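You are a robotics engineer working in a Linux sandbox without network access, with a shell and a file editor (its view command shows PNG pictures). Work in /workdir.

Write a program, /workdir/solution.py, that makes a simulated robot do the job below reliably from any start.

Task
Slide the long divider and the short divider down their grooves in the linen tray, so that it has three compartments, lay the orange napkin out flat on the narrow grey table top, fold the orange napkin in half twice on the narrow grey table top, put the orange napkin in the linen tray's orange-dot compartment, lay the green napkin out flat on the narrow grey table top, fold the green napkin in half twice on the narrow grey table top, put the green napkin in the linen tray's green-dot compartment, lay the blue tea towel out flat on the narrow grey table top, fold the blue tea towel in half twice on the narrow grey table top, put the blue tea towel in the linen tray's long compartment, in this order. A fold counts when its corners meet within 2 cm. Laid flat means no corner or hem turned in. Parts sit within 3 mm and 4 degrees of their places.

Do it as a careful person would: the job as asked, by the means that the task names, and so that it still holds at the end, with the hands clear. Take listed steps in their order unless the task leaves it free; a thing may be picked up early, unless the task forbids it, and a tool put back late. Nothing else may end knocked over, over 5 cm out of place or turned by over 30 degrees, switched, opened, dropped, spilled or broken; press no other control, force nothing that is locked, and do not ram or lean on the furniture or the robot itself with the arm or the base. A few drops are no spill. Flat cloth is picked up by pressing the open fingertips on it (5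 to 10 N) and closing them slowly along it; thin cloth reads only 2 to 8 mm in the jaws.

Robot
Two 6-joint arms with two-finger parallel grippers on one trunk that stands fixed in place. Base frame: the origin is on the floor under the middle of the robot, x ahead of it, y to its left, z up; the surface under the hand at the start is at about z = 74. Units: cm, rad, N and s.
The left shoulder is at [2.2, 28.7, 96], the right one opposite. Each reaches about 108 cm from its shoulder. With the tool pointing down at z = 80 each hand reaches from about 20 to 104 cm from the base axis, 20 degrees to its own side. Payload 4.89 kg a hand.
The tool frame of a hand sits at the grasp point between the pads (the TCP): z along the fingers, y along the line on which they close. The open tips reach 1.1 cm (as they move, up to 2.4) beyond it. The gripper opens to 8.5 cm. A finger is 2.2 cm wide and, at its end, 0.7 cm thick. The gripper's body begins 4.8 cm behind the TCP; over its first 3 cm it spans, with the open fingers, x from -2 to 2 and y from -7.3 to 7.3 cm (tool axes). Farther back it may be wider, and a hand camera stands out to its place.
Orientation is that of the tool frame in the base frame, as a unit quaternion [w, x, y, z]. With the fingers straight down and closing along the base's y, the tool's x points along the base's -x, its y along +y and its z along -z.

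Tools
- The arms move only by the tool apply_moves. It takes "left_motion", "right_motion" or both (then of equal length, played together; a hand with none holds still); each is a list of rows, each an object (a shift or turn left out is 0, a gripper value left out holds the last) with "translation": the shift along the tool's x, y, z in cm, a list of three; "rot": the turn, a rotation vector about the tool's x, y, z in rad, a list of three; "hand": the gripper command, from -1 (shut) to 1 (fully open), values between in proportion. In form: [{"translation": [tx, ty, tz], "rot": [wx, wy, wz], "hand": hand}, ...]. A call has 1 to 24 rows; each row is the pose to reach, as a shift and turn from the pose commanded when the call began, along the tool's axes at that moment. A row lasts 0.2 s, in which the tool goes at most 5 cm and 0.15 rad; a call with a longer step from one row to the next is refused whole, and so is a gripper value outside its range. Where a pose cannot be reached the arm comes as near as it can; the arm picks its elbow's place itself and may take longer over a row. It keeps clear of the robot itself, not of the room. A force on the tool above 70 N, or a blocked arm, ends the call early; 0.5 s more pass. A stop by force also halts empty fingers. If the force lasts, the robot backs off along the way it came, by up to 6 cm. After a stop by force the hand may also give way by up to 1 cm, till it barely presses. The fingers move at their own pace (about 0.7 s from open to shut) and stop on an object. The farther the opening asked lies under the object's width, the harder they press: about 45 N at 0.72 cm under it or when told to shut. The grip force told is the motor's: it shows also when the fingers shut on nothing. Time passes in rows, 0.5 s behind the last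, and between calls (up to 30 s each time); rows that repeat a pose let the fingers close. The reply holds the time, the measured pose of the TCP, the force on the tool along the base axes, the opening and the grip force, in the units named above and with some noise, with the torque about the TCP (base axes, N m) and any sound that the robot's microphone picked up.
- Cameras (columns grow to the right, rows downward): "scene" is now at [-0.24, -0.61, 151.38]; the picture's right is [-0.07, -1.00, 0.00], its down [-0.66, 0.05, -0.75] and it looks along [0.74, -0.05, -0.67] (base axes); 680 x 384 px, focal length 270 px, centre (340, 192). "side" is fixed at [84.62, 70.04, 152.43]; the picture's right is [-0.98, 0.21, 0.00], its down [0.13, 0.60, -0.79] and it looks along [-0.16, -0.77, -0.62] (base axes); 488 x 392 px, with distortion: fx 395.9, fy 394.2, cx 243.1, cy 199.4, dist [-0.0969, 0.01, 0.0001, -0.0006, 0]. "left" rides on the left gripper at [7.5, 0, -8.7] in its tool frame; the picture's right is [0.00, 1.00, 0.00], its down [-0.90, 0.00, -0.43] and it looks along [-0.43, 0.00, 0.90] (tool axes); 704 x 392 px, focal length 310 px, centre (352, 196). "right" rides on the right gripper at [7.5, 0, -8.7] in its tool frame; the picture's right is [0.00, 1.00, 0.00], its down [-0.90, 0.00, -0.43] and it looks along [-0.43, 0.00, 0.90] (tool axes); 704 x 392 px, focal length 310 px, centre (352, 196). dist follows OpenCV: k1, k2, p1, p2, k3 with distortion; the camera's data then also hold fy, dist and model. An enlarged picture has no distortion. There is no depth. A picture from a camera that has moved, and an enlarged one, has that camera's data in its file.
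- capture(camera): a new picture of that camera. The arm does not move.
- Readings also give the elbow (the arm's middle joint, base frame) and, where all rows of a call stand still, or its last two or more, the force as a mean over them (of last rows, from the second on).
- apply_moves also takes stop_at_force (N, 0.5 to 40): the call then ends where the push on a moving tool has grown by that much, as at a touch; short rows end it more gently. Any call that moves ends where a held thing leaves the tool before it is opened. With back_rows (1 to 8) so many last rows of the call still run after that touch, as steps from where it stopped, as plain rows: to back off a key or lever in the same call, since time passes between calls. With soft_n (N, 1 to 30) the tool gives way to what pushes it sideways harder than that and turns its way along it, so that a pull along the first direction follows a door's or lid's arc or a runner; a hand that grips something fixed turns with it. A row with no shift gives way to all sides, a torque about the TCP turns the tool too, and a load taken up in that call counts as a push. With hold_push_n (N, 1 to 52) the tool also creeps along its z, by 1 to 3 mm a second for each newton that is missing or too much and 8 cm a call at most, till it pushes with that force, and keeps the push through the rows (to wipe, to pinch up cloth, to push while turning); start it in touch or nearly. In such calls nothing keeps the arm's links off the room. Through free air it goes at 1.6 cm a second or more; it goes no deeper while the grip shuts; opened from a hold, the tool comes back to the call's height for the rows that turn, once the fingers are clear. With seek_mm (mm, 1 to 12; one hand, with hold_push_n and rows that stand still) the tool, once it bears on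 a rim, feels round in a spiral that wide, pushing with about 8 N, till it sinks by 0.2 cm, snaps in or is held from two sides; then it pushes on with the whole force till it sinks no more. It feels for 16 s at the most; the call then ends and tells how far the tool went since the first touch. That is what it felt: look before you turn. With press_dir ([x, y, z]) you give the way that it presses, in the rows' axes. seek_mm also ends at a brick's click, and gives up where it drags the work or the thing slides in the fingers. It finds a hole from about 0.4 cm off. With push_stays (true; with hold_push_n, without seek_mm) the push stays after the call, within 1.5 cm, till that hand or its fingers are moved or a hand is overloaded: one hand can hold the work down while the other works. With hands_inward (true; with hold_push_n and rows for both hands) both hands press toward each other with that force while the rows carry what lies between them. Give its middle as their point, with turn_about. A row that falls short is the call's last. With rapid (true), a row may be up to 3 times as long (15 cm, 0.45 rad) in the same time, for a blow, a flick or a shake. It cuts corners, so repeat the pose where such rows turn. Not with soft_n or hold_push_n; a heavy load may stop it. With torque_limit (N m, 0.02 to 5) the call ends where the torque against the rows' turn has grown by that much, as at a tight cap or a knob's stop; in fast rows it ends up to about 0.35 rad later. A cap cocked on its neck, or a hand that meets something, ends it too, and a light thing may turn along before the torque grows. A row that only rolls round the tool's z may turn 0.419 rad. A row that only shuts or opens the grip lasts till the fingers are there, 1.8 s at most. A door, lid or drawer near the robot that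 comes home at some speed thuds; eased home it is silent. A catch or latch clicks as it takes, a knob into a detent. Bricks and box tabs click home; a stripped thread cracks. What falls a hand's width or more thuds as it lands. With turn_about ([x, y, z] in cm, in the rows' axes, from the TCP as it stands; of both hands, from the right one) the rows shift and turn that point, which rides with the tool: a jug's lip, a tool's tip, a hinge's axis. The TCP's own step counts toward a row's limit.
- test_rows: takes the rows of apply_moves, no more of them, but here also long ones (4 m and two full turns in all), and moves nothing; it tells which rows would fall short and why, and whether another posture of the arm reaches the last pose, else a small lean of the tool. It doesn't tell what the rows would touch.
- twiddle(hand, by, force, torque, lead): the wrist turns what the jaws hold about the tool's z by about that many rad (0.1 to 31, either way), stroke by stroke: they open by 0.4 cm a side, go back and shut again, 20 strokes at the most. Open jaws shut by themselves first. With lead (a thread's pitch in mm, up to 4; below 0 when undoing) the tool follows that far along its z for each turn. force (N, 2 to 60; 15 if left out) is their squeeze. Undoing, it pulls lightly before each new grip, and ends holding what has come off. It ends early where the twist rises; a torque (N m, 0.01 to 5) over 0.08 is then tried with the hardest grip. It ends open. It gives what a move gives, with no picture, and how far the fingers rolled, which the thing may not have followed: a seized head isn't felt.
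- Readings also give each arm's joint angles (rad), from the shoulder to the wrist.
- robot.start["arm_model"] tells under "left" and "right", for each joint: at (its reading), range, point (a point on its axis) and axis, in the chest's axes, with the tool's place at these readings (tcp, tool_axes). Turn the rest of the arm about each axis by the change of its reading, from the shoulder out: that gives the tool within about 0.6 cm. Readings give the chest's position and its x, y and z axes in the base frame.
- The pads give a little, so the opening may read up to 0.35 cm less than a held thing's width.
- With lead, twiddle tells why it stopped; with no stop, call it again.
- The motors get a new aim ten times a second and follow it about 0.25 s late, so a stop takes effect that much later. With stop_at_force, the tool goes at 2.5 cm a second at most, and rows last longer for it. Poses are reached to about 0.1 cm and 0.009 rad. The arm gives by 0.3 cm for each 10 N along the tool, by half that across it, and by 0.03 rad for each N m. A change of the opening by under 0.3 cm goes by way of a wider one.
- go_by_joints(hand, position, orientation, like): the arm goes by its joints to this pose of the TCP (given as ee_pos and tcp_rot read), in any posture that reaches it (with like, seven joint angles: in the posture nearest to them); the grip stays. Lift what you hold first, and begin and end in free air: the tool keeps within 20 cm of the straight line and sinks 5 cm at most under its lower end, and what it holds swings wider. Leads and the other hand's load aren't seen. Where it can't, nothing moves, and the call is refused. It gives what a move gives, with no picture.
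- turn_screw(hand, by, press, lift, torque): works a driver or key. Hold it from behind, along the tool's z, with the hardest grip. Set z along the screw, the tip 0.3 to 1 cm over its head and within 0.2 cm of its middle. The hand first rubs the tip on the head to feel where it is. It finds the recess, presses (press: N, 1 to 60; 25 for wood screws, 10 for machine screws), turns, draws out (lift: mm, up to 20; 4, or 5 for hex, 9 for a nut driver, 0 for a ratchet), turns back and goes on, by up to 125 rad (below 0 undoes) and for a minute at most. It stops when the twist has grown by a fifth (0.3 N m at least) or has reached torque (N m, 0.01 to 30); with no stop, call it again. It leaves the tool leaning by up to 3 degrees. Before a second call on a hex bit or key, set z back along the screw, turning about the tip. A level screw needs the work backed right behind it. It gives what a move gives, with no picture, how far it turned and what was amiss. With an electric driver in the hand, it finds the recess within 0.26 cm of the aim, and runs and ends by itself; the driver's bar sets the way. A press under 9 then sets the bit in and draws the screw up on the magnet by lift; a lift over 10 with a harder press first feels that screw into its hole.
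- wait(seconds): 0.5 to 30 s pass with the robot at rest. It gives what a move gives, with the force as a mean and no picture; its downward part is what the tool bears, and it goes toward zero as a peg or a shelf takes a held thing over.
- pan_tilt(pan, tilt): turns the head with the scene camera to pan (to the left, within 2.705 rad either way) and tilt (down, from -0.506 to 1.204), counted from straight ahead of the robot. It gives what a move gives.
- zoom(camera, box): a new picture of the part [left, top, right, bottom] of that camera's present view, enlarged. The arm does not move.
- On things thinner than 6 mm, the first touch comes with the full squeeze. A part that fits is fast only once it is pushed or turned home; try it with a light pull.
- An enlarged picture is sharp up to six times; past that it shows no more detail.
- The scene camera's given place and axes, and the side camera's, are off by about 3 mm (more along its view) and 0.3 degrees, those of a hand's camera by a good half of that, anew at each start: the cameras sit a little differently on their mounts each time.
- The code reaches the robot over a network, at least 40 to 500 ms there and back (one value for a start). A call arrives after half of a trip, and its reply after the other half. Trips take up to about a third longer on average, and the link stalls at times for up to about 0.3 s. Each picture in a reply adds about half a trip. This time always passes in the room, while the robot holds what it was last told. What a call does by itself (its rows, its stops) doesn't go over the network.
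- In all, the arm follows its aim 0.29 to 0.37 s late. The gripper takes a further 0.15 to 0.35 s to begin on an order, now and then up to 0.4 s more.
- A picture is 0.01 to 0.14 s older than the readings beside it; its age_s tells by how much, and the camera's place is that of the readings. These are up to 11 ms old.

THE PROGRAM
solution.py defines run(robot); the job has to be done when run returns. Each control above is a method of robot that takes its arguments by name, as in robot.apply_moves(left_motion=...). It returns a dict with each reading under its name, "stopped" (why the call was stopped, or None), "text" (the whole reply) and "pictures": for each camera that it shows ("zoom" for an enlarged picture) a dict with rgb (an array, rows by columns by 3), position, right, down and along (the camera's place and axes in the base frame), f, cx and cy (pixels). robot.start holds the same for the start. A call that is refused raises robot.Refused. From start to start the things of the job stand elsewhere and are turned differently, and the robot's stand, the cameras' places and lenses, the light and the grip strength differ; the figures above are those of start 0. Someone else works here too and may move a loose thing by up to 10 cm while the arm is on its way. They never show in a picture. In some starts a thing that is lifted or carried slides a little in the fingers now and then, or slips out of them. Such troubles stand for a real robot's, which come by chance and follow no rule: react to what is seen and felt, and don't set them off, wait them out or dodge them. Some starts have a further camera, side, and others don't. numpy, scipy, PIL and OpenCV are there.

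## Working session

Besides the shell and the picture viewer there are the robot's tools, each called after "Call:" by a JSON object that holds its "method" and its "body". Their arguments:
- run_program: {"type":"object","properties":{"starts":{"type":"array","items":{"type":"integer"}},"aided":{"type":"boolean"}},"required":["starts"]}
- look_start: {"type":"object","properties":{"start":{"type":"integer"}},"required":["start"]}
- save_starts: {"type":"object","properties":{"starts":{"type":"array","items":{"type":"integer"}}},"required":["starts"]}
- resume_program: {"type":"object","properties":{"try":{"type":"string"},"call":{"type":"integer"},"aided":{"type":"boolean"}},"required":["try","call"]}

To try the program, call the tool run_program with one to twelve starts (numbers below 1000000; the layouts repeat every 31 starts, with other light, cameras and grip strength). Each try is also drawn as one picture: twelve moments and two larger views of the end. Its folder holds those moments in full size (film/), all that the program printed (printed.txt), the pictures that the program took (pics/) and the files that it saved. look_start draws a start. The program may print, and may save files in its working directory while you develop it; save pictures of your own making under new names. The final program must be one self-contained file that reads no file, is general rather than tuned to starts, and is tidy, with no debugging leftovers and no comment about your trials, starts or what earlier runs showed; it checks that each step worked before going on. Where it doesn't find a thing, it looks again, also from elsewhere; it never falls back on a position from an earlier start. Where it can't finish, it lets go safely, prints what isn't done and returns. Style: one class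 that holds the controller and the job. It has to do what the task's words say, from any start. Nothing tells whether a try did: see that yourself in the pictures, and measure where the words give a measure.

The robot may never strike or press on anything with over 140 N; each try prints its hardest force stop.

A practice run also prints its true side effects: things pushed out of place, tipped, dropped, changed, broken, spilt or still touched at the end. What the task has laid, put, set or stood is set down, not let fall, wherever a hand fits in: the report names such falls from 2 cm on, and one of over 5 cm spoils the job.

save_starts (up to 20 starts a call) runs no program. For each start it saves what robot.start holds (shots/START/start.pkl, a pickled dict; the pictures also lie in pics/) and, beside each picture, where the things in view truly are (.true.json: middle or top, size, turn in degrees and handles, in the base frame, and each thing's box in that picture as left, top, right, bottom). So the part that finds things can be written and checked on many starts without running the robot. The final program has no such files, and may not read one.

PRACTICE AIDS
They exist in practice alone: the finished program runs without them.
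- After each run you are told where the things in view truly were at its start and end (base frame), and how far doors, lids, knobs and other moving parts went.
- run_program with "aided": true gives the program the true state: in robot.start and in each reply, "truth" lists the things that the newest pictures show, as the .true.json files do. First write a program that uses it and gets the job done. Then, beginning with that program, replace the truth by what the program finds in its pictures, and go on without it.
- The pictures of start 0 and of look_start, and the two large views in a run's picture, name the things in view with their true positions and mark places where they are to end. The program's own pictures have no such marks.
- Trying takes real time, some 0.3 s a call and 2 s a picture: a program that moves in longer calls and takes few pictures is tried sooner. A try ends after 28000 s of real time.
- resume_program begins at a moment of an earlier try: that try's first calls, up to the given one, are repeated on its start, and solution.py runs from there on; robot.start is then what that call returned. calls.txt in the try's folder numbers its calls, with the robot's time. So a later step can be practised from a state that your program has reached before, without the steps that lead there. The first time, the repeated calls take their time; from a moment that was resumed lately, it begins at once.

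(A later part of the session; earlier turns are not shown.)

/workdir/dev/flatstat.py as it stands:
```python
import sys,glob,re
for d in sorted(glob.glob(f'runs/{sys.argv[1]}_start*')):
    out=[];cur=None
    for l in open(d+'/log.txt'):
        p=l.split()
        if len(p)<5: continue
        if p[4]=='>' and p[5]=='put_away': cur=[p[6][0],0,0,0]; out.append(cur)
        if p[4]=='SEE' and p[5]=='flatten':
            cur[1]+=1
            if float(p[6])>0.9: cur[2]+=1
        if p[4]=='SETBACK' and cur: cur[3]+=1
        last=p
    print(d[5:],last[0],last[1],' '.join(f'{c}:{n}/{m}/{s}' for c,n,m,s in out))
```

Call:
{"method": "run_program", "body": {"starts": [38,42,43,47,48,51,52,53,54,55,56,57], "aided": true}}

```text
start 38: the program ran to its end; ended at 366 s after 198 calls; force stops 6, the hardest at 103 N; side effects: none; picture: runs/032_start38/film.png
truly, at the start (base frame, cm): linen tray middle [81.9, -59.8, 76.5], turned -86.0 degrees; long divider middle [69.3, -10.2, 76.9], turned -4.0 degrees; short divider middle [73.0, -10.4, 76.9], turned -4.0 degrees; orange napkin middle [80.6, -20.8, 75.9]; narrow grey table top top [83.3, -27.0, 74.0], turned -90.0 degrees; linen tray's orange-dot compartment top [90.1, -49.8, 74.6], turned -86.0 degrees; green napkin middle [74.5, 22.8, 75.8]; linen tray's green-dot compartment top [72.3, -51.0, 74.6], turned -86.0 degrees; blue tea towel middle [88.2, 5.3, 76.0]; linen tray's long compartment top [82.5, -68.9, 74.6], turned -86.0 degrees; divider stand middle [71.3, -10.3, 74.8], turned -4.0 degrees; door middle [5.0, -97.2, 99.9], turned to 0.0 degrees (shut 0.0, open 100.0)
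truly, at the end (base frame, cm): linen tray middle [88.6, -60.1, 76.5], turned -90.0 degrees; long divider middle [88.5, -59.5, 77.0], turned -90.0 degrees; short divider middle [88.5, -50.8, 77.0], turned 180.0 degrees; orange napkin middle [66.6, -57.1, 75.4]; narrow grey table top top [83.3, -27.0, 74.0], turned -90.0 degrees; linen tray's orange-dot compartment top [97.5, -50.7, 74.6], turned -90.0 degrees; green napkin middle [74.5, 22.8, 75.8]; linen tray's green-dot compartment top [79.6, -50.7, 74.6], turned -90.0 degrees; blue tea towel middle [96.5, 28.4, 76.3]; linen tray's long compartment top [88.6, -69.2, 74.6], turned -90.0 degrees; divider stand middle [71.1, -10.5, 74.8], turned -5.0 degrees
truly, parts that move: door turns from 0 (shut) to 100 (open) degrees: 0 at the start, 0 to 0 on the way, 0 at the end
Setback: stopped in row 15 (right hand): the force on the tool passed its limit at 103 N (the readings are from after the stop); the commanded pose is now the measured one
Setback: stopped in row 9 (right hand): the force on the tool passed its limit at 94 N (the readings are from after the stop); the commanded pose is now the measured one
Setback: stopped in row 9 (right hand): the force on the tool passed its limit at 96 N (the readings are from after the stop); the commanded pose is now the measured one
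Setback: stopped in row 9 (right hand): the force on the tool passed its limit at 93 N (the readings are from after the stop); the commanded pose is now the measured one
Setback: stopped in row 9 (right hand): the force on the tool passed its limit at 94 N (the readings are from after the stop); the commanded pose is now the measured one
Setback: stopped in row 9 (right hand): the force on the tool passed its limit at 98 N (the readings are from after the stop); the commanded pose is now the measured one
Not done: lay out, fold and stow the orange napkin
Not done: lay out, fold and stow the green napkin
Not done: lay out, fold and stow the blue tea towel

start 42: the program ran to its end; ended at 1359 s after 718 calls; force stops 0; side effects: none; picture: runs/032_start42/film.png
truly, at the start (base frame, cm): linen tray middle [83.8, -66.3, 76.5], turned -6.0 degrees; long divider middle [65.1, -16.9, 76.9], turned -2.0 degrees; short divider middle [68.8, -17.1, 76.9], turned -2.0 degrees; orange napkin middle [90.2, -26.9, 76.0]; narrow grey table top top [83.3, -32.0, 74.0], turned -90.0 degrees; linen tray's orange-dot compartment top [75.3, -56.4, 74.6], turned -6.0 degrees; green napkin middle [74.5, 17.8, 75.8]; linen tray's green-dot compartment top [73.4, -74.2, 74.6], turned -6.0 degrees; blue tea towel middle [88.2, 0.3, 76.0]; linen tray's long compartment top [92.8, -67.3, 74.6], turned -6.0 degrees; divider stand middle [67.1, -17.0, 74.8], turned -2.0 degrees
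truly, at the end (base frame, cm): linen tray middle [83.8, -66.3, 76.5], turned -6.0 degrees; long divider middle [83.1, -66.3, 77.0], turned -6.0 degrees; short divider middle [74.5, -65.3, 77.0], turned -97.0 degrees; orange napkin middle [75.1, -56.5, 74.9]; narrow grey table top top [83.3, -32.0, 74.0], turned -90.0 degrees; linen tray's orange-dot compartment top [75.3, -56.4, 74.6], turned -6.0 degrees; green napkin middle [72.9, -74.0, 75.3]; linen tray's green-dot compartment top [73.4, -74.2, 74.6], turned -6.0 degrees; blue tea towel middle [92.9, -64.9, 75.2]; linen tray's long compartment top [92.8, -67.3, 74.6], turned -6.0 degrees; divider stand middle [66.7, -17.0, 74.8], turned 0.0 degrees
Setback: the orange napkin is not in both hands

start 43: the program ran to its end; ended at 1622 s after 791 calls; force stops 0; side effects: none; picture: runs/032_start43/film.png
truly, at the start (base frame, cm): linen tray middle [84.5, -72.0, 76.5], turned -80.0 degrees; long divider middle [67.1, -21.0, 76.9], turned -5.0 degrees; short divider middle [70.8, -21.4, 76.9], turned -5.0 degrees; orange napkin middle [89.3, -28.2, 75.9]; narrow grey table top top [83.3, -37.0, 74.0], turned -90.0 degrees; linen tray's orange-dot compartment top [91.7, -61.1, 74.6], turned -80.0 degrees; green napkin middle [74.5, 12.8, 75.8]; linen tray's green-dot compartment top [74.1, -64.2, 74.6], turned -80.0 degrees; blue tea towel middle [88.2, -4.7, 76.0]; linen tray's long compartment top [86.1, -80.9, 74.6], turned -80.0 degrees; divider stand middle [69.1, -21.2, 74.8], turned -5.0 degrees
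truly, at the end (base frame, cm): linen tray middle [84.5, -72.0, 76.5], turned -80.0 degrees; long divider middle [84.4, -71.2, 77.0], turned -80.0 degrees; short divider middle [82.8, -62.6, 77.0], turned -170.0 degrees; orange napkin middle [91.7, -60.9, 74.9]; narrow grey table top top [83.3, -37.0, 74.0], turned -90.0 degrees; linen tray's orange-dot compartment top [91.7, -61.1, 74.6], turned -80.0 degrees; green napkin middle [73.8, -64.3, 74.9]; linen tray's green-dot compartment top [74.1, -64.2, 74.6], turned -80.0 degrees; blue tea towel middle [83.5, -81.6, 75.1]; linen tray's long compartment top [86.1, -80.9, 74.6], turned -80.0 degrees
Setback: the orange napkin is not in both hands
Setback: the green napkin is not in both hands
Setback: the green napkin is not in both hands

start 47: the program ran to its end; ended at 1531 s after 765 calls; force stops 0; side effects: blue towel is still touched; picture: runs/032_start47/film.png
truly, at the start (base frame, cm): linen tray middle [82.5, -59.1, 76.5], turned -94.0 degrees; long divider middle [66.5, -14.3, 76.9], turned -2.0 degrees; short divider middle [70.2, -14.4, 76.9], turned -2.0 degrees; orange napkin middle [83.2, -17.8, 75.9]; narrow grey table top top [83.3, -27.0, 74.0], turned -90.0 degrees; linen tray's orange-dot compartment top [92.0, -50.2, 74.6], turned -94.0 degrees; green napkin middle [74.5, 22.8, 75.8]; linen tray's green-dot compartment top [74.1, -49.1, 74.6], turned -94.0 degrees; blue tea towel middle [88.2, 5.3, 76.0]; linen tray's long compartment top [81.9, -68.1, 74.6], turned -94.0 degrees; divider stand middle [68.5, -14.3, 74.8], turned -2.0 degrees
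truly, at the end (base frame, cm): linen tray middle [82.5, -59.1, 76.5], turned -94.0 degrees; long divider middle [82.5, -58.4, 77.0], turned -94.0 degrees; short divider middle [83.1, -49.7, 77.0], turned 176.0 degrees; orange napkin middle [92.0, -50.4, 74.9]; narrow grey table top top [83.3, -27.0, 74.0], turned -90.0 degrees; linen tray's orange-dot compartment top [92.0, -50.2, 74.6], turned -94.0 degrees; green napkin middle [73.5, -48.3, 75.9]; linen tray's green-dot compartment top [74.1, -49.1, 74.6], turned -94.0 degrees; blue tea towel middle [72.6, -0.5, 74.0]; linen tray's long compartment top [81.9, -68.1, 74.6], turned -94.0 degrees
Setback: the green napkin is not in both hands
Setback: the green napkin is not in both hands

start 48: the program ran to its end; ended at 1261 s after 659 calls; force stops 0; side effects: none; picture: runs/032_start48/film.png
truly, at the start (base frame, cm): linen tray middle [81.8, -58.0, 76.5], turned -87.0 degrees; long divider middle [64.6, -15.4, 76.9], turned 6.0 degrees; short divider middle [68.3, -15.1, 76.9], turned 6.0 degrees; orange napkin middle [86.5, -22.8, 76.0]; narrow grey table top top [83.3, -27.0, 74.0], turned -90.0 degrees; linen tray's orange-dot compartment top [90.2, -48.1, 74.6], turned -87.0 degrees; green napkin middle [74.5, 22.8, 75.8]; linen tray's green-dot compartment top [72.4, -49.0, 74.6], turned -87.0 degrees; blue tea towel middle [88.2, 5.3, 76.0]; linen tray's long compartment top [82.2, -67.0, 74.6], turned -87.0 degrees; door middle [5.0, -97.2, 99.9], turned to 0.0 degrees (shut 0.0, open 100.0); divider stand middle [66.6, -15.2, 74.8], turned 6.0 degrees
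truly, at the end (base frame, cm): linen tray middle [81.8, -58.0, 76.5], turned -87.0 degrees; long divider middle [81.7, -57.2, 77.0], turned -87.0 degrees; short divider middle [81.3, -48.4, 77.0], turned -177.0 degrees; orange napkin middle [90.2, -48.0, 74.9]; narrow grey table top top [83.3, -27.0, 74.0], turned -90.0 degrees; linen tray's orange-dot compartment top [90.2, -48.1, 74.6], turned -87.0 degrees; green napkin middle [72.4, -48.4, 74.9]; linen tray's green-dot compartment top [72.4, -49.0, 74.6], turned -87.0 degrees; blue tea towel middle [79.7, -67.0, 75.2]; linen tray's long compartment top [82.2, -67.0, 74.6], turned -87.0 degrees; divider stand middle [66.5, -15.3, 74.8], turned 5.0 degrees
truly, parts that move: door turns from 0 (shut) to 100 (open) degrees: 0 at the start, 0 to 0 on the way, 0 at the end

start 51: the program ran to its end; ended at 1379 s after 703 calls; force stops 0; side effects: none; picture: runs/032_start51/film.png
truly, at the start (base frame, cm): linen tray middle [81.7, -56.9, 76.5], turned 89.0 degrees; long divider middle [65.7, -17.9, 76.9], turned -6.0 degrees; short divider middle [69.4, -18.3, 76.9], turned -6.0 degrees; orange napkin middle [86.1, -21.6, 75.9]; narrow grey table top top [83.3, -27.0, 74.0], turned -90.0 degrees; linen tray's orange-dot compartment top [72.6, -66.3, 74.6], turned 89.0 degrees; green napkin middle [74.5, 22.8, 75.8]; linen tray's green-dot compartment top [90.5, -66.5, 74.6], turned 89.0 degrees; blue tea towel middle [88.2, 5.3, 76.0]; linen tray's long compartment top [81.8, -47.9, 74.6], turned 89.0 degrees; door middle [5.0, -97.2, 99.9], turned to 0.0 degrees (shut 0.0, open 100.0); divider stand middle [67.7, -18.1, 74.8], turned -6.0 degrees
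truly, at the end (base frame, cm): linen tray middle [81.7, -56.9, 76.5], turned 89.0 degrees; long divider middle [81.7, -57.5, 77.0], turned 89.0 degrees; short divider middle [81.6, -66.4, 77.0], turned 179.0 degrees; orange napkin middle [72.9, -66.4, 75.7]; narrow grey table top top [83.3, -27.0, 74.0], turned -90.0 degrees; linen tray's orange-dot compartment top [72.6, -66.2, 74.6], turned 89.0 degrees; green napkin middle [90.5, -66.2, 75.6]; linen tray's green-dot compartment top [90.5, -66.5, 74.6], turned 89.0 degrees; blue tea towel middle [78.7, -48.2, 75.0]; linen tray's long compartment top [81.8, -47.9, 74.6], turned 89.0 degrees; divider stand middle [67.8, -18.5, 74.8], turned -6.0 degrees
truly, parts that move: door turns from 0 (shut) to 100 (open) degrees: 0 at the start, 0 to 0 on the way, 0 at the end
Setback: the green napkin is not in both hands

start 52: the program ran to its end; ended at 1616 s after 808 calls; force stops 0; side effects: none; picture: runs/032_start52/film.png
truly, at the start (base frame, cm): linen tray middle [83.2, -60.3, 76.5], turned 7.0 degrees; long divider middle [67.3, -16.1, 76.9], turned -6.0 degrees; short divider middle [70.9, -16.5, 76.9], turned -6.0 degrees; orange napkin middle [86.1, -17.5, 75.7]; narrow grey table top top [83.3, -27.0, 74.0], turned -90.0 degrees; linen tray's orange-dot compartment top [72.8, -52.5, 74.6], turned 7.0 degrees; green napkin middle [74.5, 22.8, 75.8]; linen tray's green-dot compartment top [74.8, -70.3, 74.6], turned 7.0 degrees; blue tea towel middle [88.2, 5.3, 76.0]; linen tray's long compartment top [92.2, -59.3, 74.6], turned 7.0 degrees; divider stand middle [69.2, -16.4, 74.8], turned -6.0 degrees
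truly, at the end (base frame, cm): linen tray middle [83.2, -60.3, 76.5], turned 7.0 degrees; long divider middle [82.5, -60.5, 77.0], turned 7.0 degrees; short divider middle [73.9, -61.5, 77.0], turned -84.0 degrees; orange napkin middle [72.6, -52.4, 75.0]; narrow grey table top top [83.3, -27.0, 74.0], turned -90.0 degrees; linen tray's orange-dot compartment top [72.8, -52.5, 74.6], turned 7.0 degrees; green napkin middle [74.5, -70.2, 75.0]; linen tray's green-dot compartment top [74.8, -70.3, 74.6], turned 7.0 degrees; blue tea towel middle [92.2, -56.6, 75.8]; linen tray's long compartment top [92.2, -59.3, 74.6], turned 7.0 degrees; divider stand middle [68.6, -17.1, 74.8], turned -10.0 degrees
Setback: the orange napkin does not lie neatly

start 53: the program ran to its end; ended at 1710 s after 777 calls; force stops 0; side effects: blue towel is still touched; picture: runs/032_start53/film.png
truly, at the start (base frame, cm): linen tray middle [82.8, -65.2, 76.5], turned -91.0 degrees; long divider middle [64.6, -21.6, 76.9], turned -4.0 degrees; short divider middle [68.3, -21.9, 76.9], turned -4.0 degrees; orange napkin middle [85.2, -28.3, 76.0]; narrow grey table top top [83.3, -32.0, 74.0], turned -90.0 degrees; linen tray's orange-dot compartment top [91.9, -55.9, 74.6], turned -91.0 degrees; green napkin middle [74.5, 17.8, 75.8]; linen tray's green-dot compartment top [74.0, -55.7, 74.6], turned -91.0 degrees; blue tea towel middle [88.2, 0.3, 76.0]; linen tray's long compartment top [82.7, -74.3, 74.6], turned -91.0 degrees; divider stand middle [66.6, -21.8, 74.8], turned -4.0 degrees
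truly, at the end (base frame, cm): linen tray middle [82.8, -65.2, 76.5], turned -91.0 degrees; long divider middle [82.8, -64.5, 77.0], turned -91.0 degrees; short divider middle [82.9, -55.7, 77.0], turned 179.0 degrees; orange napkin middle [91.6, -55.9, 75.0]; narrow grey table top top [83.3, -32.0, 74.0], turned -90.0 degrees; linen tray's orange-dot compartment top [91.9, -55.9, 74.6], turned -91.0 degrees; green napkin middle [74.1, -56.1, 75.3]; linen tray's green-dot compartment top [74.0, -55.7, 74.6], turned -91.0 degrees; blue tea towel middle [74.6, 7.7, 74.6]; linen tray's long compartment top [82.7, -74.3, 74.6], turned -91.0 degrees
Setback: the edge is not in the fingers

start 54: the program ran to its end; ended at 1380 s after 664 calls; force stops 0; side effects: none; picture: runs/032_start54/film.png
truly, at the start (base frame, cm): linen tray middle [82.8, -58.3, 76.5], turned 172.0 degrees; long divider middle [67.4, -11.1, 76.9], turned 1.0 degrees; short divider middle [71.1, -11.0, 76.9], turned 1.0 degrees; orange napkin middle [86.5, -19.5, 75.9]; narrow grey table top top [83.3, -27.0, 74.0], turned -90.0 degrees; linen tray's orange-dot compartment top [90.9, -68.4, 74.6], turned 172.0 degrees; green napkin middle [74.5, 22.8, 75.8]; linen tray's green-dot compartment top [93.3, -50.6, 74.6], turned 172.0 degrees; blue tea towel middle [88.2, 5.3, 76.0]; linen tray's long compartment top [73.8, -57.0, 74.6], turned 172.0 degrees; divider stand middle [69.4, -11.1, 74.8], turned 1.0 degrees
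truly, at the end (base frame, cm): linen tray middle [82.8, -58.3, 76.5], turned 172.0 degrees; long divider middle [83.4, -58.4, 77.0], turned 172.0 degrees; short divider middle [92.1, -59.6, 77.0], turned -97.0 degrees; orange napkin middle [92.6, -69.1, 76.6]; narrow grey table top top [83.3, -27.0, 74.0], turned -90.0 degrees; linen tray's orange-dot compartment top [90.9, -68.4, 74.6], turned 172.0 degrees; green napkin middle [93.3, -50.3, 74.9]; linen tray's green-dot compartment top [93.3, -50.6, 74.6], turned 172.0 degrees; blue tea towel middle [74.1, -54.0, 75.1]; linen tray's long compartment top [73.8, -57.0, 74.6], turned 172.0 degrees; divider stand middle [68.9, -11.6, 74.8], turned 4.0 degrees
Setback: the orange napkin is not in both hands

start 55: the program ran to its end; ended at 1614 s after 823 calls; force stops 0; side effects: none; picture: runs/032_start55/film.png
truly, at the start (base frame, cm): linen tray middle [80.9, -72.8, 76.5], turned -90.0 degrees; long divider middle [64.1, -32.9, 76.9], turned 0.0 degrees; short divider middle [67.8, -33.0, 76.9], turned 0.0 degrees; orange napkin middle [86.5, -28.1, 76.0]; narrow grey table top top [83.3, -37.0, 74.0], turned -90.0 degrees; linen tray's orange-dot compartment top [89.7, -63.3, 74.6], turned -90.0 degrees; green napkin middle [74.5, 12.8, 75.8]; linen tray's green-dot compartment top [71.8, -63.5, 74.6], turned -90.0 degrees; blue tea towel middle [88.2, -4.7, 76.0]; linen tray's long compartment top [80.9, -81.9, 74.6], turned -90.0 degrees; divider stand middle [66.1, -33.0, 74.8], turned 0.0 degrees
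truly, at the end (base frame, cm): linen tray middle [80.9, -72.8, 76.5], turned -90.0 degrees; long divider middle [80.9, -72.1, 77.0], turned -90.0 degrees; short divider middle [80.7, -63.4, 77.0], turned 0.0 degrees; orange napkin middle [89.6, -63.7, 75.8]; narrow grey table top top [83.3, -37.0, 74.0], turned -90.0 degrees; linen tray's orange-dot compartment top [89.7, -63.3, 74.6], turned -90.0 degrees; green napkin middle [71.8, -63.3, 75.7]; linen tray's green-dot compartment top [71.8, -63.5, 74.6], turned -90.0 degrees; blue tea towel middle [76.2, 2.6, 74.5]; linen tray's long compartment top [80.9, -81.9, 74.6], turned -90.0 degrees
Setback: the blue tea towel is not in both hands

start 56: the program ran to its end; ended at 1362 s after 634 calls; force stops 0; side effects: none; picture: runs/032_start56/film.png
truly, at the start (base frame, cm): linen tray middle [84.0, -57.9, 76.5], turned -85.0 degrees; long divider middle [65.8, -17.1, 76.9], turned -3.0 degrees; short divider middle [69.5, -17.3, 76.9], turned -3.0 degrees; orange napkin middle [85.2, -20.0, 75.9]; narrow grey table top top [83.3, -27.0, 74.0], turned -90.0 degrees; linen tray's orange-dot compartment top [92.1, -47.7, 74.6], turned -85.0 degrees; green napkin middle [74.5, 22.8, 75.8]; linen tray's green-dot compartment top [74.3, -49.3, 74.6], turned -85.0 degrees; blue tea towel middle [88.2, 5.3, 76.0]; linen tray's long compartment top [84.8, -66.9, 74.6], turned -85.0 degrees; divider stand middle [67.8, -17.2, 74.8], turned -3.0 degrees
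truly, at the end (base frame, cm): linen tray middle [84.0, -57.9, 76.5], turned -85.0 degrees; long divider middle [83.9, -57.2, 77.0], turned -85.0 degrees; short divider middle [83.2, -48.5, 77.0], turned -175.0 degrees; orange napkin middle [91.9, -48.0, 74.9]; narrow grey table top top [83.3, -27.0, 74.0], turned -90.0 degrees; linen tray's orange-dot compartment top [92.1, -47.7, 74.6], turned -85.0 degrees; green napkin middle [74.0, -49.2, 74.9]; linen tray's green-dot compartment top [74.3, -49.3, 74.6], turned -85.0 degrees; blue tea towel middle [81.5, -66.9, 75.5]; linen tray's long compartment top [84.8, -66.9, 74.6], turned -85.0 degrees; divider stand middle [67.8, -17.8, 74.8], turned -3.0 degrees

start 57: the program ran to its end; ended at 1631 s after 743 calls; force stops 0; side effects: none; picture: runs/032_start57/film.png
truly, at the start (base frame, cm): linen tray middle [83.2, -59.5, 76.5], turned -88.0 degrees; long divider middle [70.7, -9.2, 76.9], turned -1.0 degrees; short divider middle [74.4, -9.3, 76.9], turned -1.0 degrees; orange napkin middle [85.4, -25.7, 75.8]; narrow grey table top top [83.3, -27.0, 74.0], turned -90.0 degrees; linen tray's orange-dot compartment top [91.8, -49.7, 74.6], turned -88.0 degrees; green napkin middle [74.5, 22.8, 75.8]; linen tray's green-dot compartment top [73.9, -50.4, 74.6], turned -88.0 degrees; blue tea towel middle [88.2, 5.3, 76.0]; linen tray's long compartment top [83.5, -68.6, 74.6], turned -88.0 degrees; divider stand middle [72.7, -9.3, 74.8], turned -1.0 degrees; door middle [5.0, -97.2, 99.9], turned to 0.0 degrees (shut 0.0, open 100.0)
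truly, at the end (base frame, cm): linen tray middle [83.2, -59.5, 76.5], turned -88.0 degrees; long divider middle [83.2, -58.8, 77.0], turned -88.0 degrees; short divider middle [82.8, -50.0, 77.0], turned -178.0 degrees; orange napkin middle [91.8, -49.4, 75.3]; narrow grey table top top [83.3, -27.0, 74.0], turned -90.0 degrees; linen tray's orange-dot compartment top [91.8, -49.7, 74.6], turned -88.0 degrees; green napkin middle [74.0, -50.0, 75.7]; linen tray's green-dot compartment top [73.9, -50.4, 74.6], turned -88.0 degrees; blue tea towel middle [72.6, -0.5, 74.2]; linen tray's long compartment top [83.5, -68.6, 74.6], turned -88.0 degrees
truly, parts that move: door turns from 0 (shut) to 100 (open) degrees: 0 at the start, 0 to 0 on the way, 0 at the end
Setback: the orange napkin is not in both hands
Setback: the green napkin is not in both hands
```

```bash
cd /workdir; python3 dev/flatstat.py 032; grep -E "SETBACK|TRIAL|Error|STOWED False|TRAY" runs/032_*/log.txt | cut -c10-200
```

```text
032_start38 366 874 o:1/0/1 o:1/0/1 o:1/0/1 o:1/0/1 o:1/0/1 o:1/0/1
032_start42 1359 4036 o:7/1/2 g:5/2/1 b:9/3/0
032_start43 1622 4603 o:10/2/2 g:19/7/3 b:5/1/0
032_start47 1531 4600 o:4/1/1 g:12/2/2 b:13/3/0
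032_start48 1261 3677 o:5/2/1 g:9/1/1 b:8/3/0
032_start51 1378 4202 o:5/1/1 g:5/1/2 b:8/4/0
032_start52 1616 4581 o:5/2/1 o:5/1/1 g:6/3/1 b:15/8/0
032_start53 1710 4606 o:9/5/1 g:7/3/0 b:6/3/0
032_start54 1380 3622 o:7/3/2 g:4/1/1 b:7/3/0
032_start55 1614 4601 o:11/4/1 g:7/3/1 b:10/2/1
032_start56 1362 3598 o:6/3/1 g:8/4/1 b:7/4/0
032_start57 1631 4601 o:8/2/1 g:10/6/2 b:9/2/0
start38/log.txt:218 502 c118 p24 SETBACK stopped in row 15 (right hand): the force on the tool passed its limit at 103 N (the readings are from after the stop); the commanded pose is now the 
start38/log.txt:224 528 c123 p26 TRAY CHANGED True [6.64,-0.31,-0.07]
start38/log.txt:240 564 c130 p28 SETBACK stopped in row 9 (right hand): the force on the tool passed its limit at 94 N (the readings are from after the stop); the commanded pose is now the me
start38/log.txt:261 624 c142 p32 SETBACK stopped in row 9 (right hand): the force on the tool passed its limit at 96 N (the readings are from after the stop); the commanded pose is now the me
start38/log.txt:282 692 c154 p36 SETBACK stopped in row 9 (right hand): the force on the tool passed its limit at 93 N (the readings are from after the stop); the commanded pose is now the me
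start38/log.txt:304 749 c166 p40 SETBACK stopped in row 9 (right hand): the force on the tool passed its limit at 94 N (the readings are from after the stop); the commanded pose is now the me
start38/log.txt:325 802 c178 p44 SETBACK stopped in row 9 (right hand): the force on the tool passed its limit at 98 N (the readings are from after the stop); the commanded pose is now the me
start42/log.txt:299 724 c173 p30 SETBACK the orange napkin is not in both hands (lift_anew spread)
start42/log.txt:482 1220 c270 p63 TRIAL FAILED stopped in row 3 (right hand): the held thing left the tool; the commanded pose is now the measured one
start42/log.txt:482 1220 c270 p63 SETBACK stopped in row 3 (right hand): the held thing left the tool; the commanded pose is now the measured one (spin seen view_cloth view_cloth travel move)
start42/log.txt:868 2267 c470 p123 TRIAL FAILED stopped in row 3 (right hand): the held thing left the tool; the commanded pose is now the measured one
start42/log.txt:868 2267 c470 p123 SETBACK stopped in row 3 (right hand): the held thing left the tool; the commanded pose is now the measured one (spin seen view_cloth view_cloth travel move
start43/log.txt:272 636 c149 p27 SETBACK the orange napkin is not in both hands (lift_anew spread)
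start43/log.txt:597 1495 c304 p73 TRIAL FAILED stopped in row 3 (right hand): the held thing left the tool; the commanded pose is now the measured one
start43/log.txt:597 1495 c304 p73 SETBACK stopped in row 3 (right hand): the held thing left the tool; the commanded pose is now the measured one (spin seen view_cloth view_cloth travel move)
start43/log.txt:638 1584 c323 p78 TRAY CHANGED False [0.0,0.0,0.0]
start43/log.txt:686 1746 c347 p87 SETBACK the green napkin is not in both hands (lift_anew spread)
start43/log.txt:736 1902 c370 p92 SETBACK the green napkin is not in both hands (lift_anew spread)
start43/log.txt:1239 3190 c606 p159 TRIAL FAILED stopped in row 3 (right hand): the held thing left the tool; the commanded pose is now the measured one
start43/log.txt:1239 3190 c606 p159 SETBACK stopped in row 3 (right hand): the held thing left the tool; the commanded pose is now the measured one (spin seen view_cloth view_cloth travel mov
start47/log.txt:383 979 c211 p55 TRIAL FAILED stopped in row 3 (right hand): the held thing left the tool; the commanded pose is now the measured one
start47/log.txt:383 979 c211 p55 SETBACK stopped in row 3 (right hand): the held thing left the tool; the commanded pose is now the measured one (spin seen view_cloth view_cloth travel move)
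start47/log.txt:459 1142 c250 p67 SETBACK the green napkin is not in both hands (lift_anew spread)
start47/log.txt:539 1361 c286 p75 SETBACK the green napkin is not in both hands (lift_anew spread)
start48/log.txt:433 1147 c243 p59 TRIAL FAILED stopped in row 3 (right hand): the held thing left the tool; the commanded pose is now the measured one
start48/log.txt:433 1147 c243 p59 SETBACK stopped in row 3 (right hand): the held thing left the tool; the commanded pose is now the measured one (spin seen view_cloth view_cloth travel move)
start48/log.txt:822 2219 c438 p117 TRIAL FAILED stopped in row 3 (right hand): the held thing left the tool; the commanded pose is now the measured one
start48/log.txt:822 2219 c438 p117 SETBACK stopped in row 3 (right hand): the held thing left the tool; the commanded pose is now the measured one (spin seen view_cloth view_cloth travel move
start51/log.txt:545 1512 c284 p73 TRIAL FAILED stopped in row 3 (right hand): the held thing left the tool; the commanded pose is now the measured one
start51/log.txt:545 1512 c284 p73 SETBACK stopped in row 3 (right hand): the held thing left the tool; the commanded pose is now the measured one (spin seen view_cloth view_cloth travel move)
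start51/log.txt:628 1752 c327 p85 SETBACK the green napkin is not in both hands (lift_anew spread)
start51/log.txt:940 2665 c482 p131 TRIAL FAILED stopped in row 3 (right hand): the held thing left the tool; the commanded pose is now the measured one
start51/log.txt:940 2665 c482 p131 SETBACK stopped in row 3 (right hand): the held thing left the tool; the commanded pose is now the measured one (spin seen view_cloth view_cloth travel move
start52/log.txt:345 845 c186 p48 SETBACK the orange napkin does not lie neatly (put_away while_neat neat_corners)
start52/log.txt:589 1433 c310 p87 TRIAL FAILED stopped in row 3 (right hand): the held thing left the tool; the commanded pose is now the measured one
start52/log.txt:589 1433 c310 p87 SETBACK stopped in row 3 (right hand): the held thing left the tool; the commanded pose is now the measured one (spin seen view_cloth view_cloth travel move)
start52/log.txt:911 2242 c469 p138 TRIAL FAILED stopped in row 3 (right hand): the held thing left the tool; the commanded pose is now the measured one
start52/log.txt:911 2242 c469 p138 SETBACK stopped in row 3 (right hand): the held thing left the tool; the commanded pose is now the measured one (spin seen view_cloth view_cloth travel move
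start52/log.txt:1612 4578 c807 p234 STOWED False [[7.1,13.4,74.9],[-5.3,13.3,75.1],[-6.0,-8.3,74.7],[8.1,-7.3,74.8]]
start53/log.txt:411 943 c195 p45 SETBACK the edge is not in the fingers (relay grip_hem grip_edge)
start53/log.txt:810 1883 c377 p103 TRAY CHANGED True [-0.04,-0.66,-0.0]
start54/log.txt:263 489 c143 p24 SETBACK the orange napkin is not in both hands (lift_anew spread)
start54/log.txt:644 1442 c317 p75 TRIAL FAILED stopped in row 3 (right hand): the held thing left the tool; the commanded pose is now the measured one
start54/log.txt:644 1442 c317 p75 SETBACK stopped in row 3 (right hand): the held thing left the tool; the commanded pose is now the measured one (spin seen view_cloth view_cloth travel move)
start54/log.txt:704 1586 c346 p84 STOWED False [[4.5,-6.0,76.1],[3.4,4.2,76.6],[-5.9,7.1,74.7],[-7.9,-4.4,74.7]]
start54/log.txt:935 2228 c453 p120 TRIAL FAILED stopped in row 3 (right hand): the held thing left the tool; the commanded pose is now the measured one
start54/log.txt:935 2228 c453 p120 SETBACK stopped in row 3 (right hand): the held thing left the tool; the commanded pose is now the measured one (spin seen view_cloth view_cloth travel move
start55/log.txt:772 1933 c397 p101 TRIAL FAILED stopped in row 3 (right hand): the held thing left the tool; the commanded pose is now the measured one
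start55/log.txt:772 1933 c397 p101 SETBACK stopped in row 3 (right hand): the held thing left the tool; the commanded pose is now the measured one (seen view_cloth view_cloth travel move)
start55/log.txt:811 2041 c416 p106 TRAY CHANGED True [-0.02,-0.79,0.0]
start55/log.txt:1214 3121 c619 p168 TRIAL FAILED stopped in row 3 (right hand): the held thing left the tool; the commanded pose is now the measured one
start55/log.txt:1214 3121 c619 p168 SETBACK stopped in row 3 (right hand): the held thing left the tool; the commanded pose is now the measured one (spin seen view_cloth view_cloth travel mov
start55/log.txt:1321 3528 c672 p183 SETBACK the blue tea towel is not in both hands (lift_anew spread)
start56/log.txt:509 1190 c248 p62 TRIAL FAILED stopped in row 3 (right hand): the held thing left the tool; the commanded pose is now the measured one
start56/log.txt:509 1190 c248 p62 SETBACK stopped in row 3 (right hand): the held thing left the tool; the commanded pose is now the measured one (spin seen view_cloth view_cloth travel move)
start56/log.txt:900 2191 c426 p117 TRIAL FAILED stopped in row 3 (right hand): the held thing left the tool; the commanded pose is now the measured one
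start56/log.txt:900 2191 c426 p117 SETBACK stopped in row 3 (right hand): the held thing left the tool; the commanded pose is now the measured one (spin seen view_cloth view_cloth travel move
start57/log.txt:267 563 c130 p27 SETBACK the orange napkin is not in both hands (lift_anew spread)
start57/log.txt:833 2062 c393 p106 SETBACK the green napkin is not in both hands (lift_anew spread)
start57/log.txt:1293 3188 c599 p166 TRIAL FAILED stopped in row 3 (right hand): the held thing left the tool; the commanded pose is now the measured one
start57/log.txt:1293 3188 c599 p166 SETBACK stopped in row 3 (right hand): the held thing left the tool; the commanded pose is now the measured one (spin seen view_cloth view_cloth travel mov
```

```bash
cd /workdir; ls; ls runs | tail -15; wc -l src/*.py; cat build.sh
```

```text
build.sh
dev
old
pics
runs
shots
solution.py
src
start0
031_start48
031_start49
031_start50
032_start38
032_start42
032_start43
032_start47
032_start48
032_start51
032_start52
032_start53
032_start54
032_start55
032_start56
032_start57
   215 src/a_head.py
   261 src/a_view.py
   253 src/a_xcloth.py
   240 src/b_motion.py
   346 src/c_rigid.py
   438 src/d_cloth.py
    22 src/drop.py
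     5 src/full.py
    63 src/lay.py
   128 src/z_dev.py
  1971 total
#!/bin/bash
cd /workdir; cat src/a_head.py src/a_view.py src/a_xcloth.py src/b_motion.py src/c_rigid.py src/d_cloth.py > solution.py
[ -n "$1" ] && cat src/z_dev.py src/$1.py >> solution.py
python3 -c "import ast;ast.parse(open('solution.py').read())"
```

```bash
cd /workdir; grep -n "" runs/032_start38/log.txt | sed -n 1,140p | cut -c1-220 | awk 'NR>55'
```

```text
56:282 692 c154 p36 STOP stopped in row 9 (right hand): the force on the tool passed its limit at 93 N (the reading
57:282 692 c154 p36 SETBACK stopped in row 9 (right hand): the force on the tool passed its limit at 93 N (the readings are from after the stop); the commanded pose is now the measured one (put_away flatten draw_in slide
58:286 710 c156 p36 > put_away orange
59:289 718 c159 p38 < stand_on_table None
60:289 719 c159 p38 < make_room (-58.79 -41.13 11.5)
61:294 726 c163 p40 SEE flatten 0.21 sides [17.1,11.8,16.0,10.8] gaps [0.2,2.0,1.5,0.7] at [63.25,-58.06,-0.0] nearx [57.5,58.6]
62:294 726 c163 p40 > draw_in
63:304 749 c166 p40 STOP stopped in row 9 (right hand): the force on the tool passed its limit at 94 N (the reading
64:304 749 c166 p40 SETBACK stopped in row 9 (right hand): the force on the tool passed its limit at 94 N (the readings are from after the stop); the commanded pose is now the measured one (put_away flatten draw_in slide
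65:308 765 c168 p40 > put_away orange
66:310 771 c171 p42 < stand_on_table None
67:310 771 c171 p42 < make_room (-58.91 -41.13 11.75)
68:316 779 c175 p44 SEE flatten 0.21 sides [17.9,11.9,16.4,10.6] gaps [0.2,1.5,1.7,0.3] at [63.18,-58.24,-0.0] nearx [57.5,58.8]
69:316 779 c175 p44 > draw_in
70:325 802 c178 p44 STOP stopped in row 9 (right hand): the force on the tool passed its limit at 98 N (the reading
71:325 802 c178 p44 SETBACK stopped in row 9 (right hand): the force on the tool passed its limit at 98 N (the readings are from after the stop); the commanded pose is now the measured one (put_away flatten draw_in slide
72:328 816 c180 p44 > return_stand
73:332 823 c183 p46 < stand_on_table None
74:340 832 c186 p47 < stand_in_tray [88.75,-69.5,1.56]
75:340 832 c186 p47 > carry [88.75,-69.5,1.56] 5.4 4.6 [71.0,-10.5,3.04]
76:349 845 c189 p47 grip r [84.09,-69.43,74.33,-0.01,0.0,0.0] F [-0.0,-0.0,0.0] gap 5.43 gf 36
77:362 870 c197 p49 < stand_on_table [71.25,-10.75,3.04]
78:366 874 c198 p49 END
```

```bash
cd /workdir; grep -n "" runs/032_start38/log.txt | sed -n 22,56p | cut -c1-260; ls runs/032_start38 runs/032_start38/film | head -80
```

```text
22:140 237 c82 p15 > put_away orange
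23:143 244 c85 p17 < stand_on_table [71.5,-10.5,3.08]
24:152 256 c88 p18 < stand_on_table [71.25,-10.25,3.08]
25:152 256 c88 p18 > carry [71.25,-10.25,3.08] 5.4 4.6 [82.57,-68.87,4.78]
26:162 267 c91 p18 grip r [71.05,-14.84,73.7,1.51,0.01,-0.0] F [-0.0,0.0,0.0] gap 5.41 gf 36
27:175 292 c99 p20 < stand_on_table None
28:175 292 c99 p20 > move_heap left [95.0,27.58]
29:193 385 c106 p20 grip l [84.97,6.91,74.4,-0.26,-0.0,-0.01] F [-0.0,0.0,2.0] gap 0.68 gf 20
30:202 447 c111 p22 < stand_on_table None
31:202 448 c111 p22 < make_room (-54.7 -39.58 11.5)
32:207 458 c115 p24 SEE flatten 0.09 sides [16.1,6.4,15.8,2.7] gaps [0.2,1.5,1.1,1.3] at [60.2,-54.26,0.55] nearx [53.4,61.8]
33:207 458 c115 p24 > draw_in
34:218 502 c118 p24 STOP stopped in row 15 (right hand): the force on the tool passed its limit at 103 N (the readi
35:218 502 c118 p24 SETBACK stopped in row 15 (right hand): the force on the tool passed its limit at 103 N (the readings are from after the stop); the commanded pose is now the measured one (put_away flatten draw_in slide slide)
36:221 519 c120 p24 > put_away orange
37:224 528 c123 p26 TRAY CHANGED True [6.64,-0.31,-0.07]
38:224 529 c123 p26 < stand_on_table None
39:224 530 c123 p26 < make_room (-57.0 -41.13 11.5)
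40:231 538 c127 p28 SEE flatten 0.2 sides [16.4,13.0,14.3,9.1] gaps [0.3,1.2,1.8,1.3] at [62.88,-56.83,0.0] nearx [56.4,58.4]
41:231 538 c127 p28 > draw_in
42:240 564 c130 p28 STOP stopped in row 9 (right hand): the force on the tool passed its limit at 94 N (the reading
43:240 564 c130 p28 SETBACK stopped in row 9 (right hand): the force on the tool passed its limit at 94 N (the readings are from after the stop); the commanded pose is now the measured one (put_away flatten draw_in slide slide)
44:243 586 c132 p28 > put_away orange
45:246 592 c135 p30 < stand_on_table None
46:246 593 c135 p30 < make_room (-57.16 -41.13 11.5)
47:251 600 c139 p32 SEE flatten 0.21 sides [16.9,12.5,15.3,11.1] gaps [0.3,1.6,2.0,1.1] at [63.12,-57.16,0.0] nearx [56.9,58.2]
48:251 600 c139 p32 > draw_in
49:261 624 c142 p32 STOP stopped in row 9 (right hand): the force on the tool passed its limit at 96 N (the reading
50:261 624 c142 p32 SETBACK stopped in row 9 (right hand): the force on the tool passed its limit at 96 N (the readings are from after the stop); the commanded pose is now the measured one (put_away flatten draw_in slide slide)
51:264 643 c144 p32 > put_away orange
52:268 654 c147 p34 < stand_on_table None
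53:268 655 c147 p34 < make_room (-57.8 -41.13 11.5)
54:272 663 c151 p36 SEE flatten 0.2 sides [16.1,12.3,14.7,11.2] gaps [0.3,1.3,1.8,1.1] at [63.25,-58.0,0.0] nearx [57.1,58.2]
55:272 663 c151 p36 > draw_in
56:282 692 c154 p36 STOP stopped in row 9 (right hand): the force on the tool passed its limit at 93 N (the reading
runs/032_start38:
calls.txt
film
film.png
log.txt
p001_left_survey.json
p001_left_survey.png
p002_right_survey.json
p002_right_survey.png
p003_right_measure_tray.json
p003_right_measure_tray.png
p004_right_measure_tray.json
p004_right_measure_tray.png
p005_right_measure_tray.json
p005_right_measure_tray.png
p006_left_survey.json
p006_left_survey.png
p007_right_survey.json
p007_right_survey.png
p008_right_find_divider.json
p008_right_find_divider.png
p009_right_check_tray.json
p009_right_check_tray.png
p010_right_press_home.json
p010_right_press_home.png
p011_left_survey.json
p011_left_survey.png
p012_right_survey.json
p012_right_survey.png
p013_right_find_divider.json
p013_right_find_divider.png
p014_right_check_tray.json
p014_right_check_tray.png
p015_right_press_home.json
p015_right_press_home.png
p016_left_survey.json
p016_left_survey.png
p017_right_survey.json
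p017_right_survey.png
p018_right_move_stand.json
p018_right_move_stand.png
p019_left_survey.json
p019_left_survey.png
p020_right_survey.json
p020_right_survey.png
p021_left_survey.json
p021_left_survey.png
p022_right_survey.json
p022_right_survey.png
p023_left_flatten.json
p023_left_flatten.png
p024_right_flatten.json
p024_right_flatten.png
p025_left_survey.json
p025_left_survey.png
p026_right_survey.json
p026_right_survey.png
p027_left_flatten.json
p027_left_flatten.png
p028_right_flatten.json
p028_right_flatten.png
p029_left_survey.json
p029_left_survey.png
p030_right_survey.json
p030_right_survey.png
p031_left_flatten.json
p031_left_flatten.png
p032_right_flatten.json
p032_right_flatten.png
p033_left_survey.json
p033_left_survey.png
p034_right_survey.json
p034_right_survey.png
p035_left_flatten.json
p035_left_flatten.png
p036_right_flatten.json
p036_right_flatten.png
p037_left_survey.json
p037_left_survey.png
p038_right_survey.json
```

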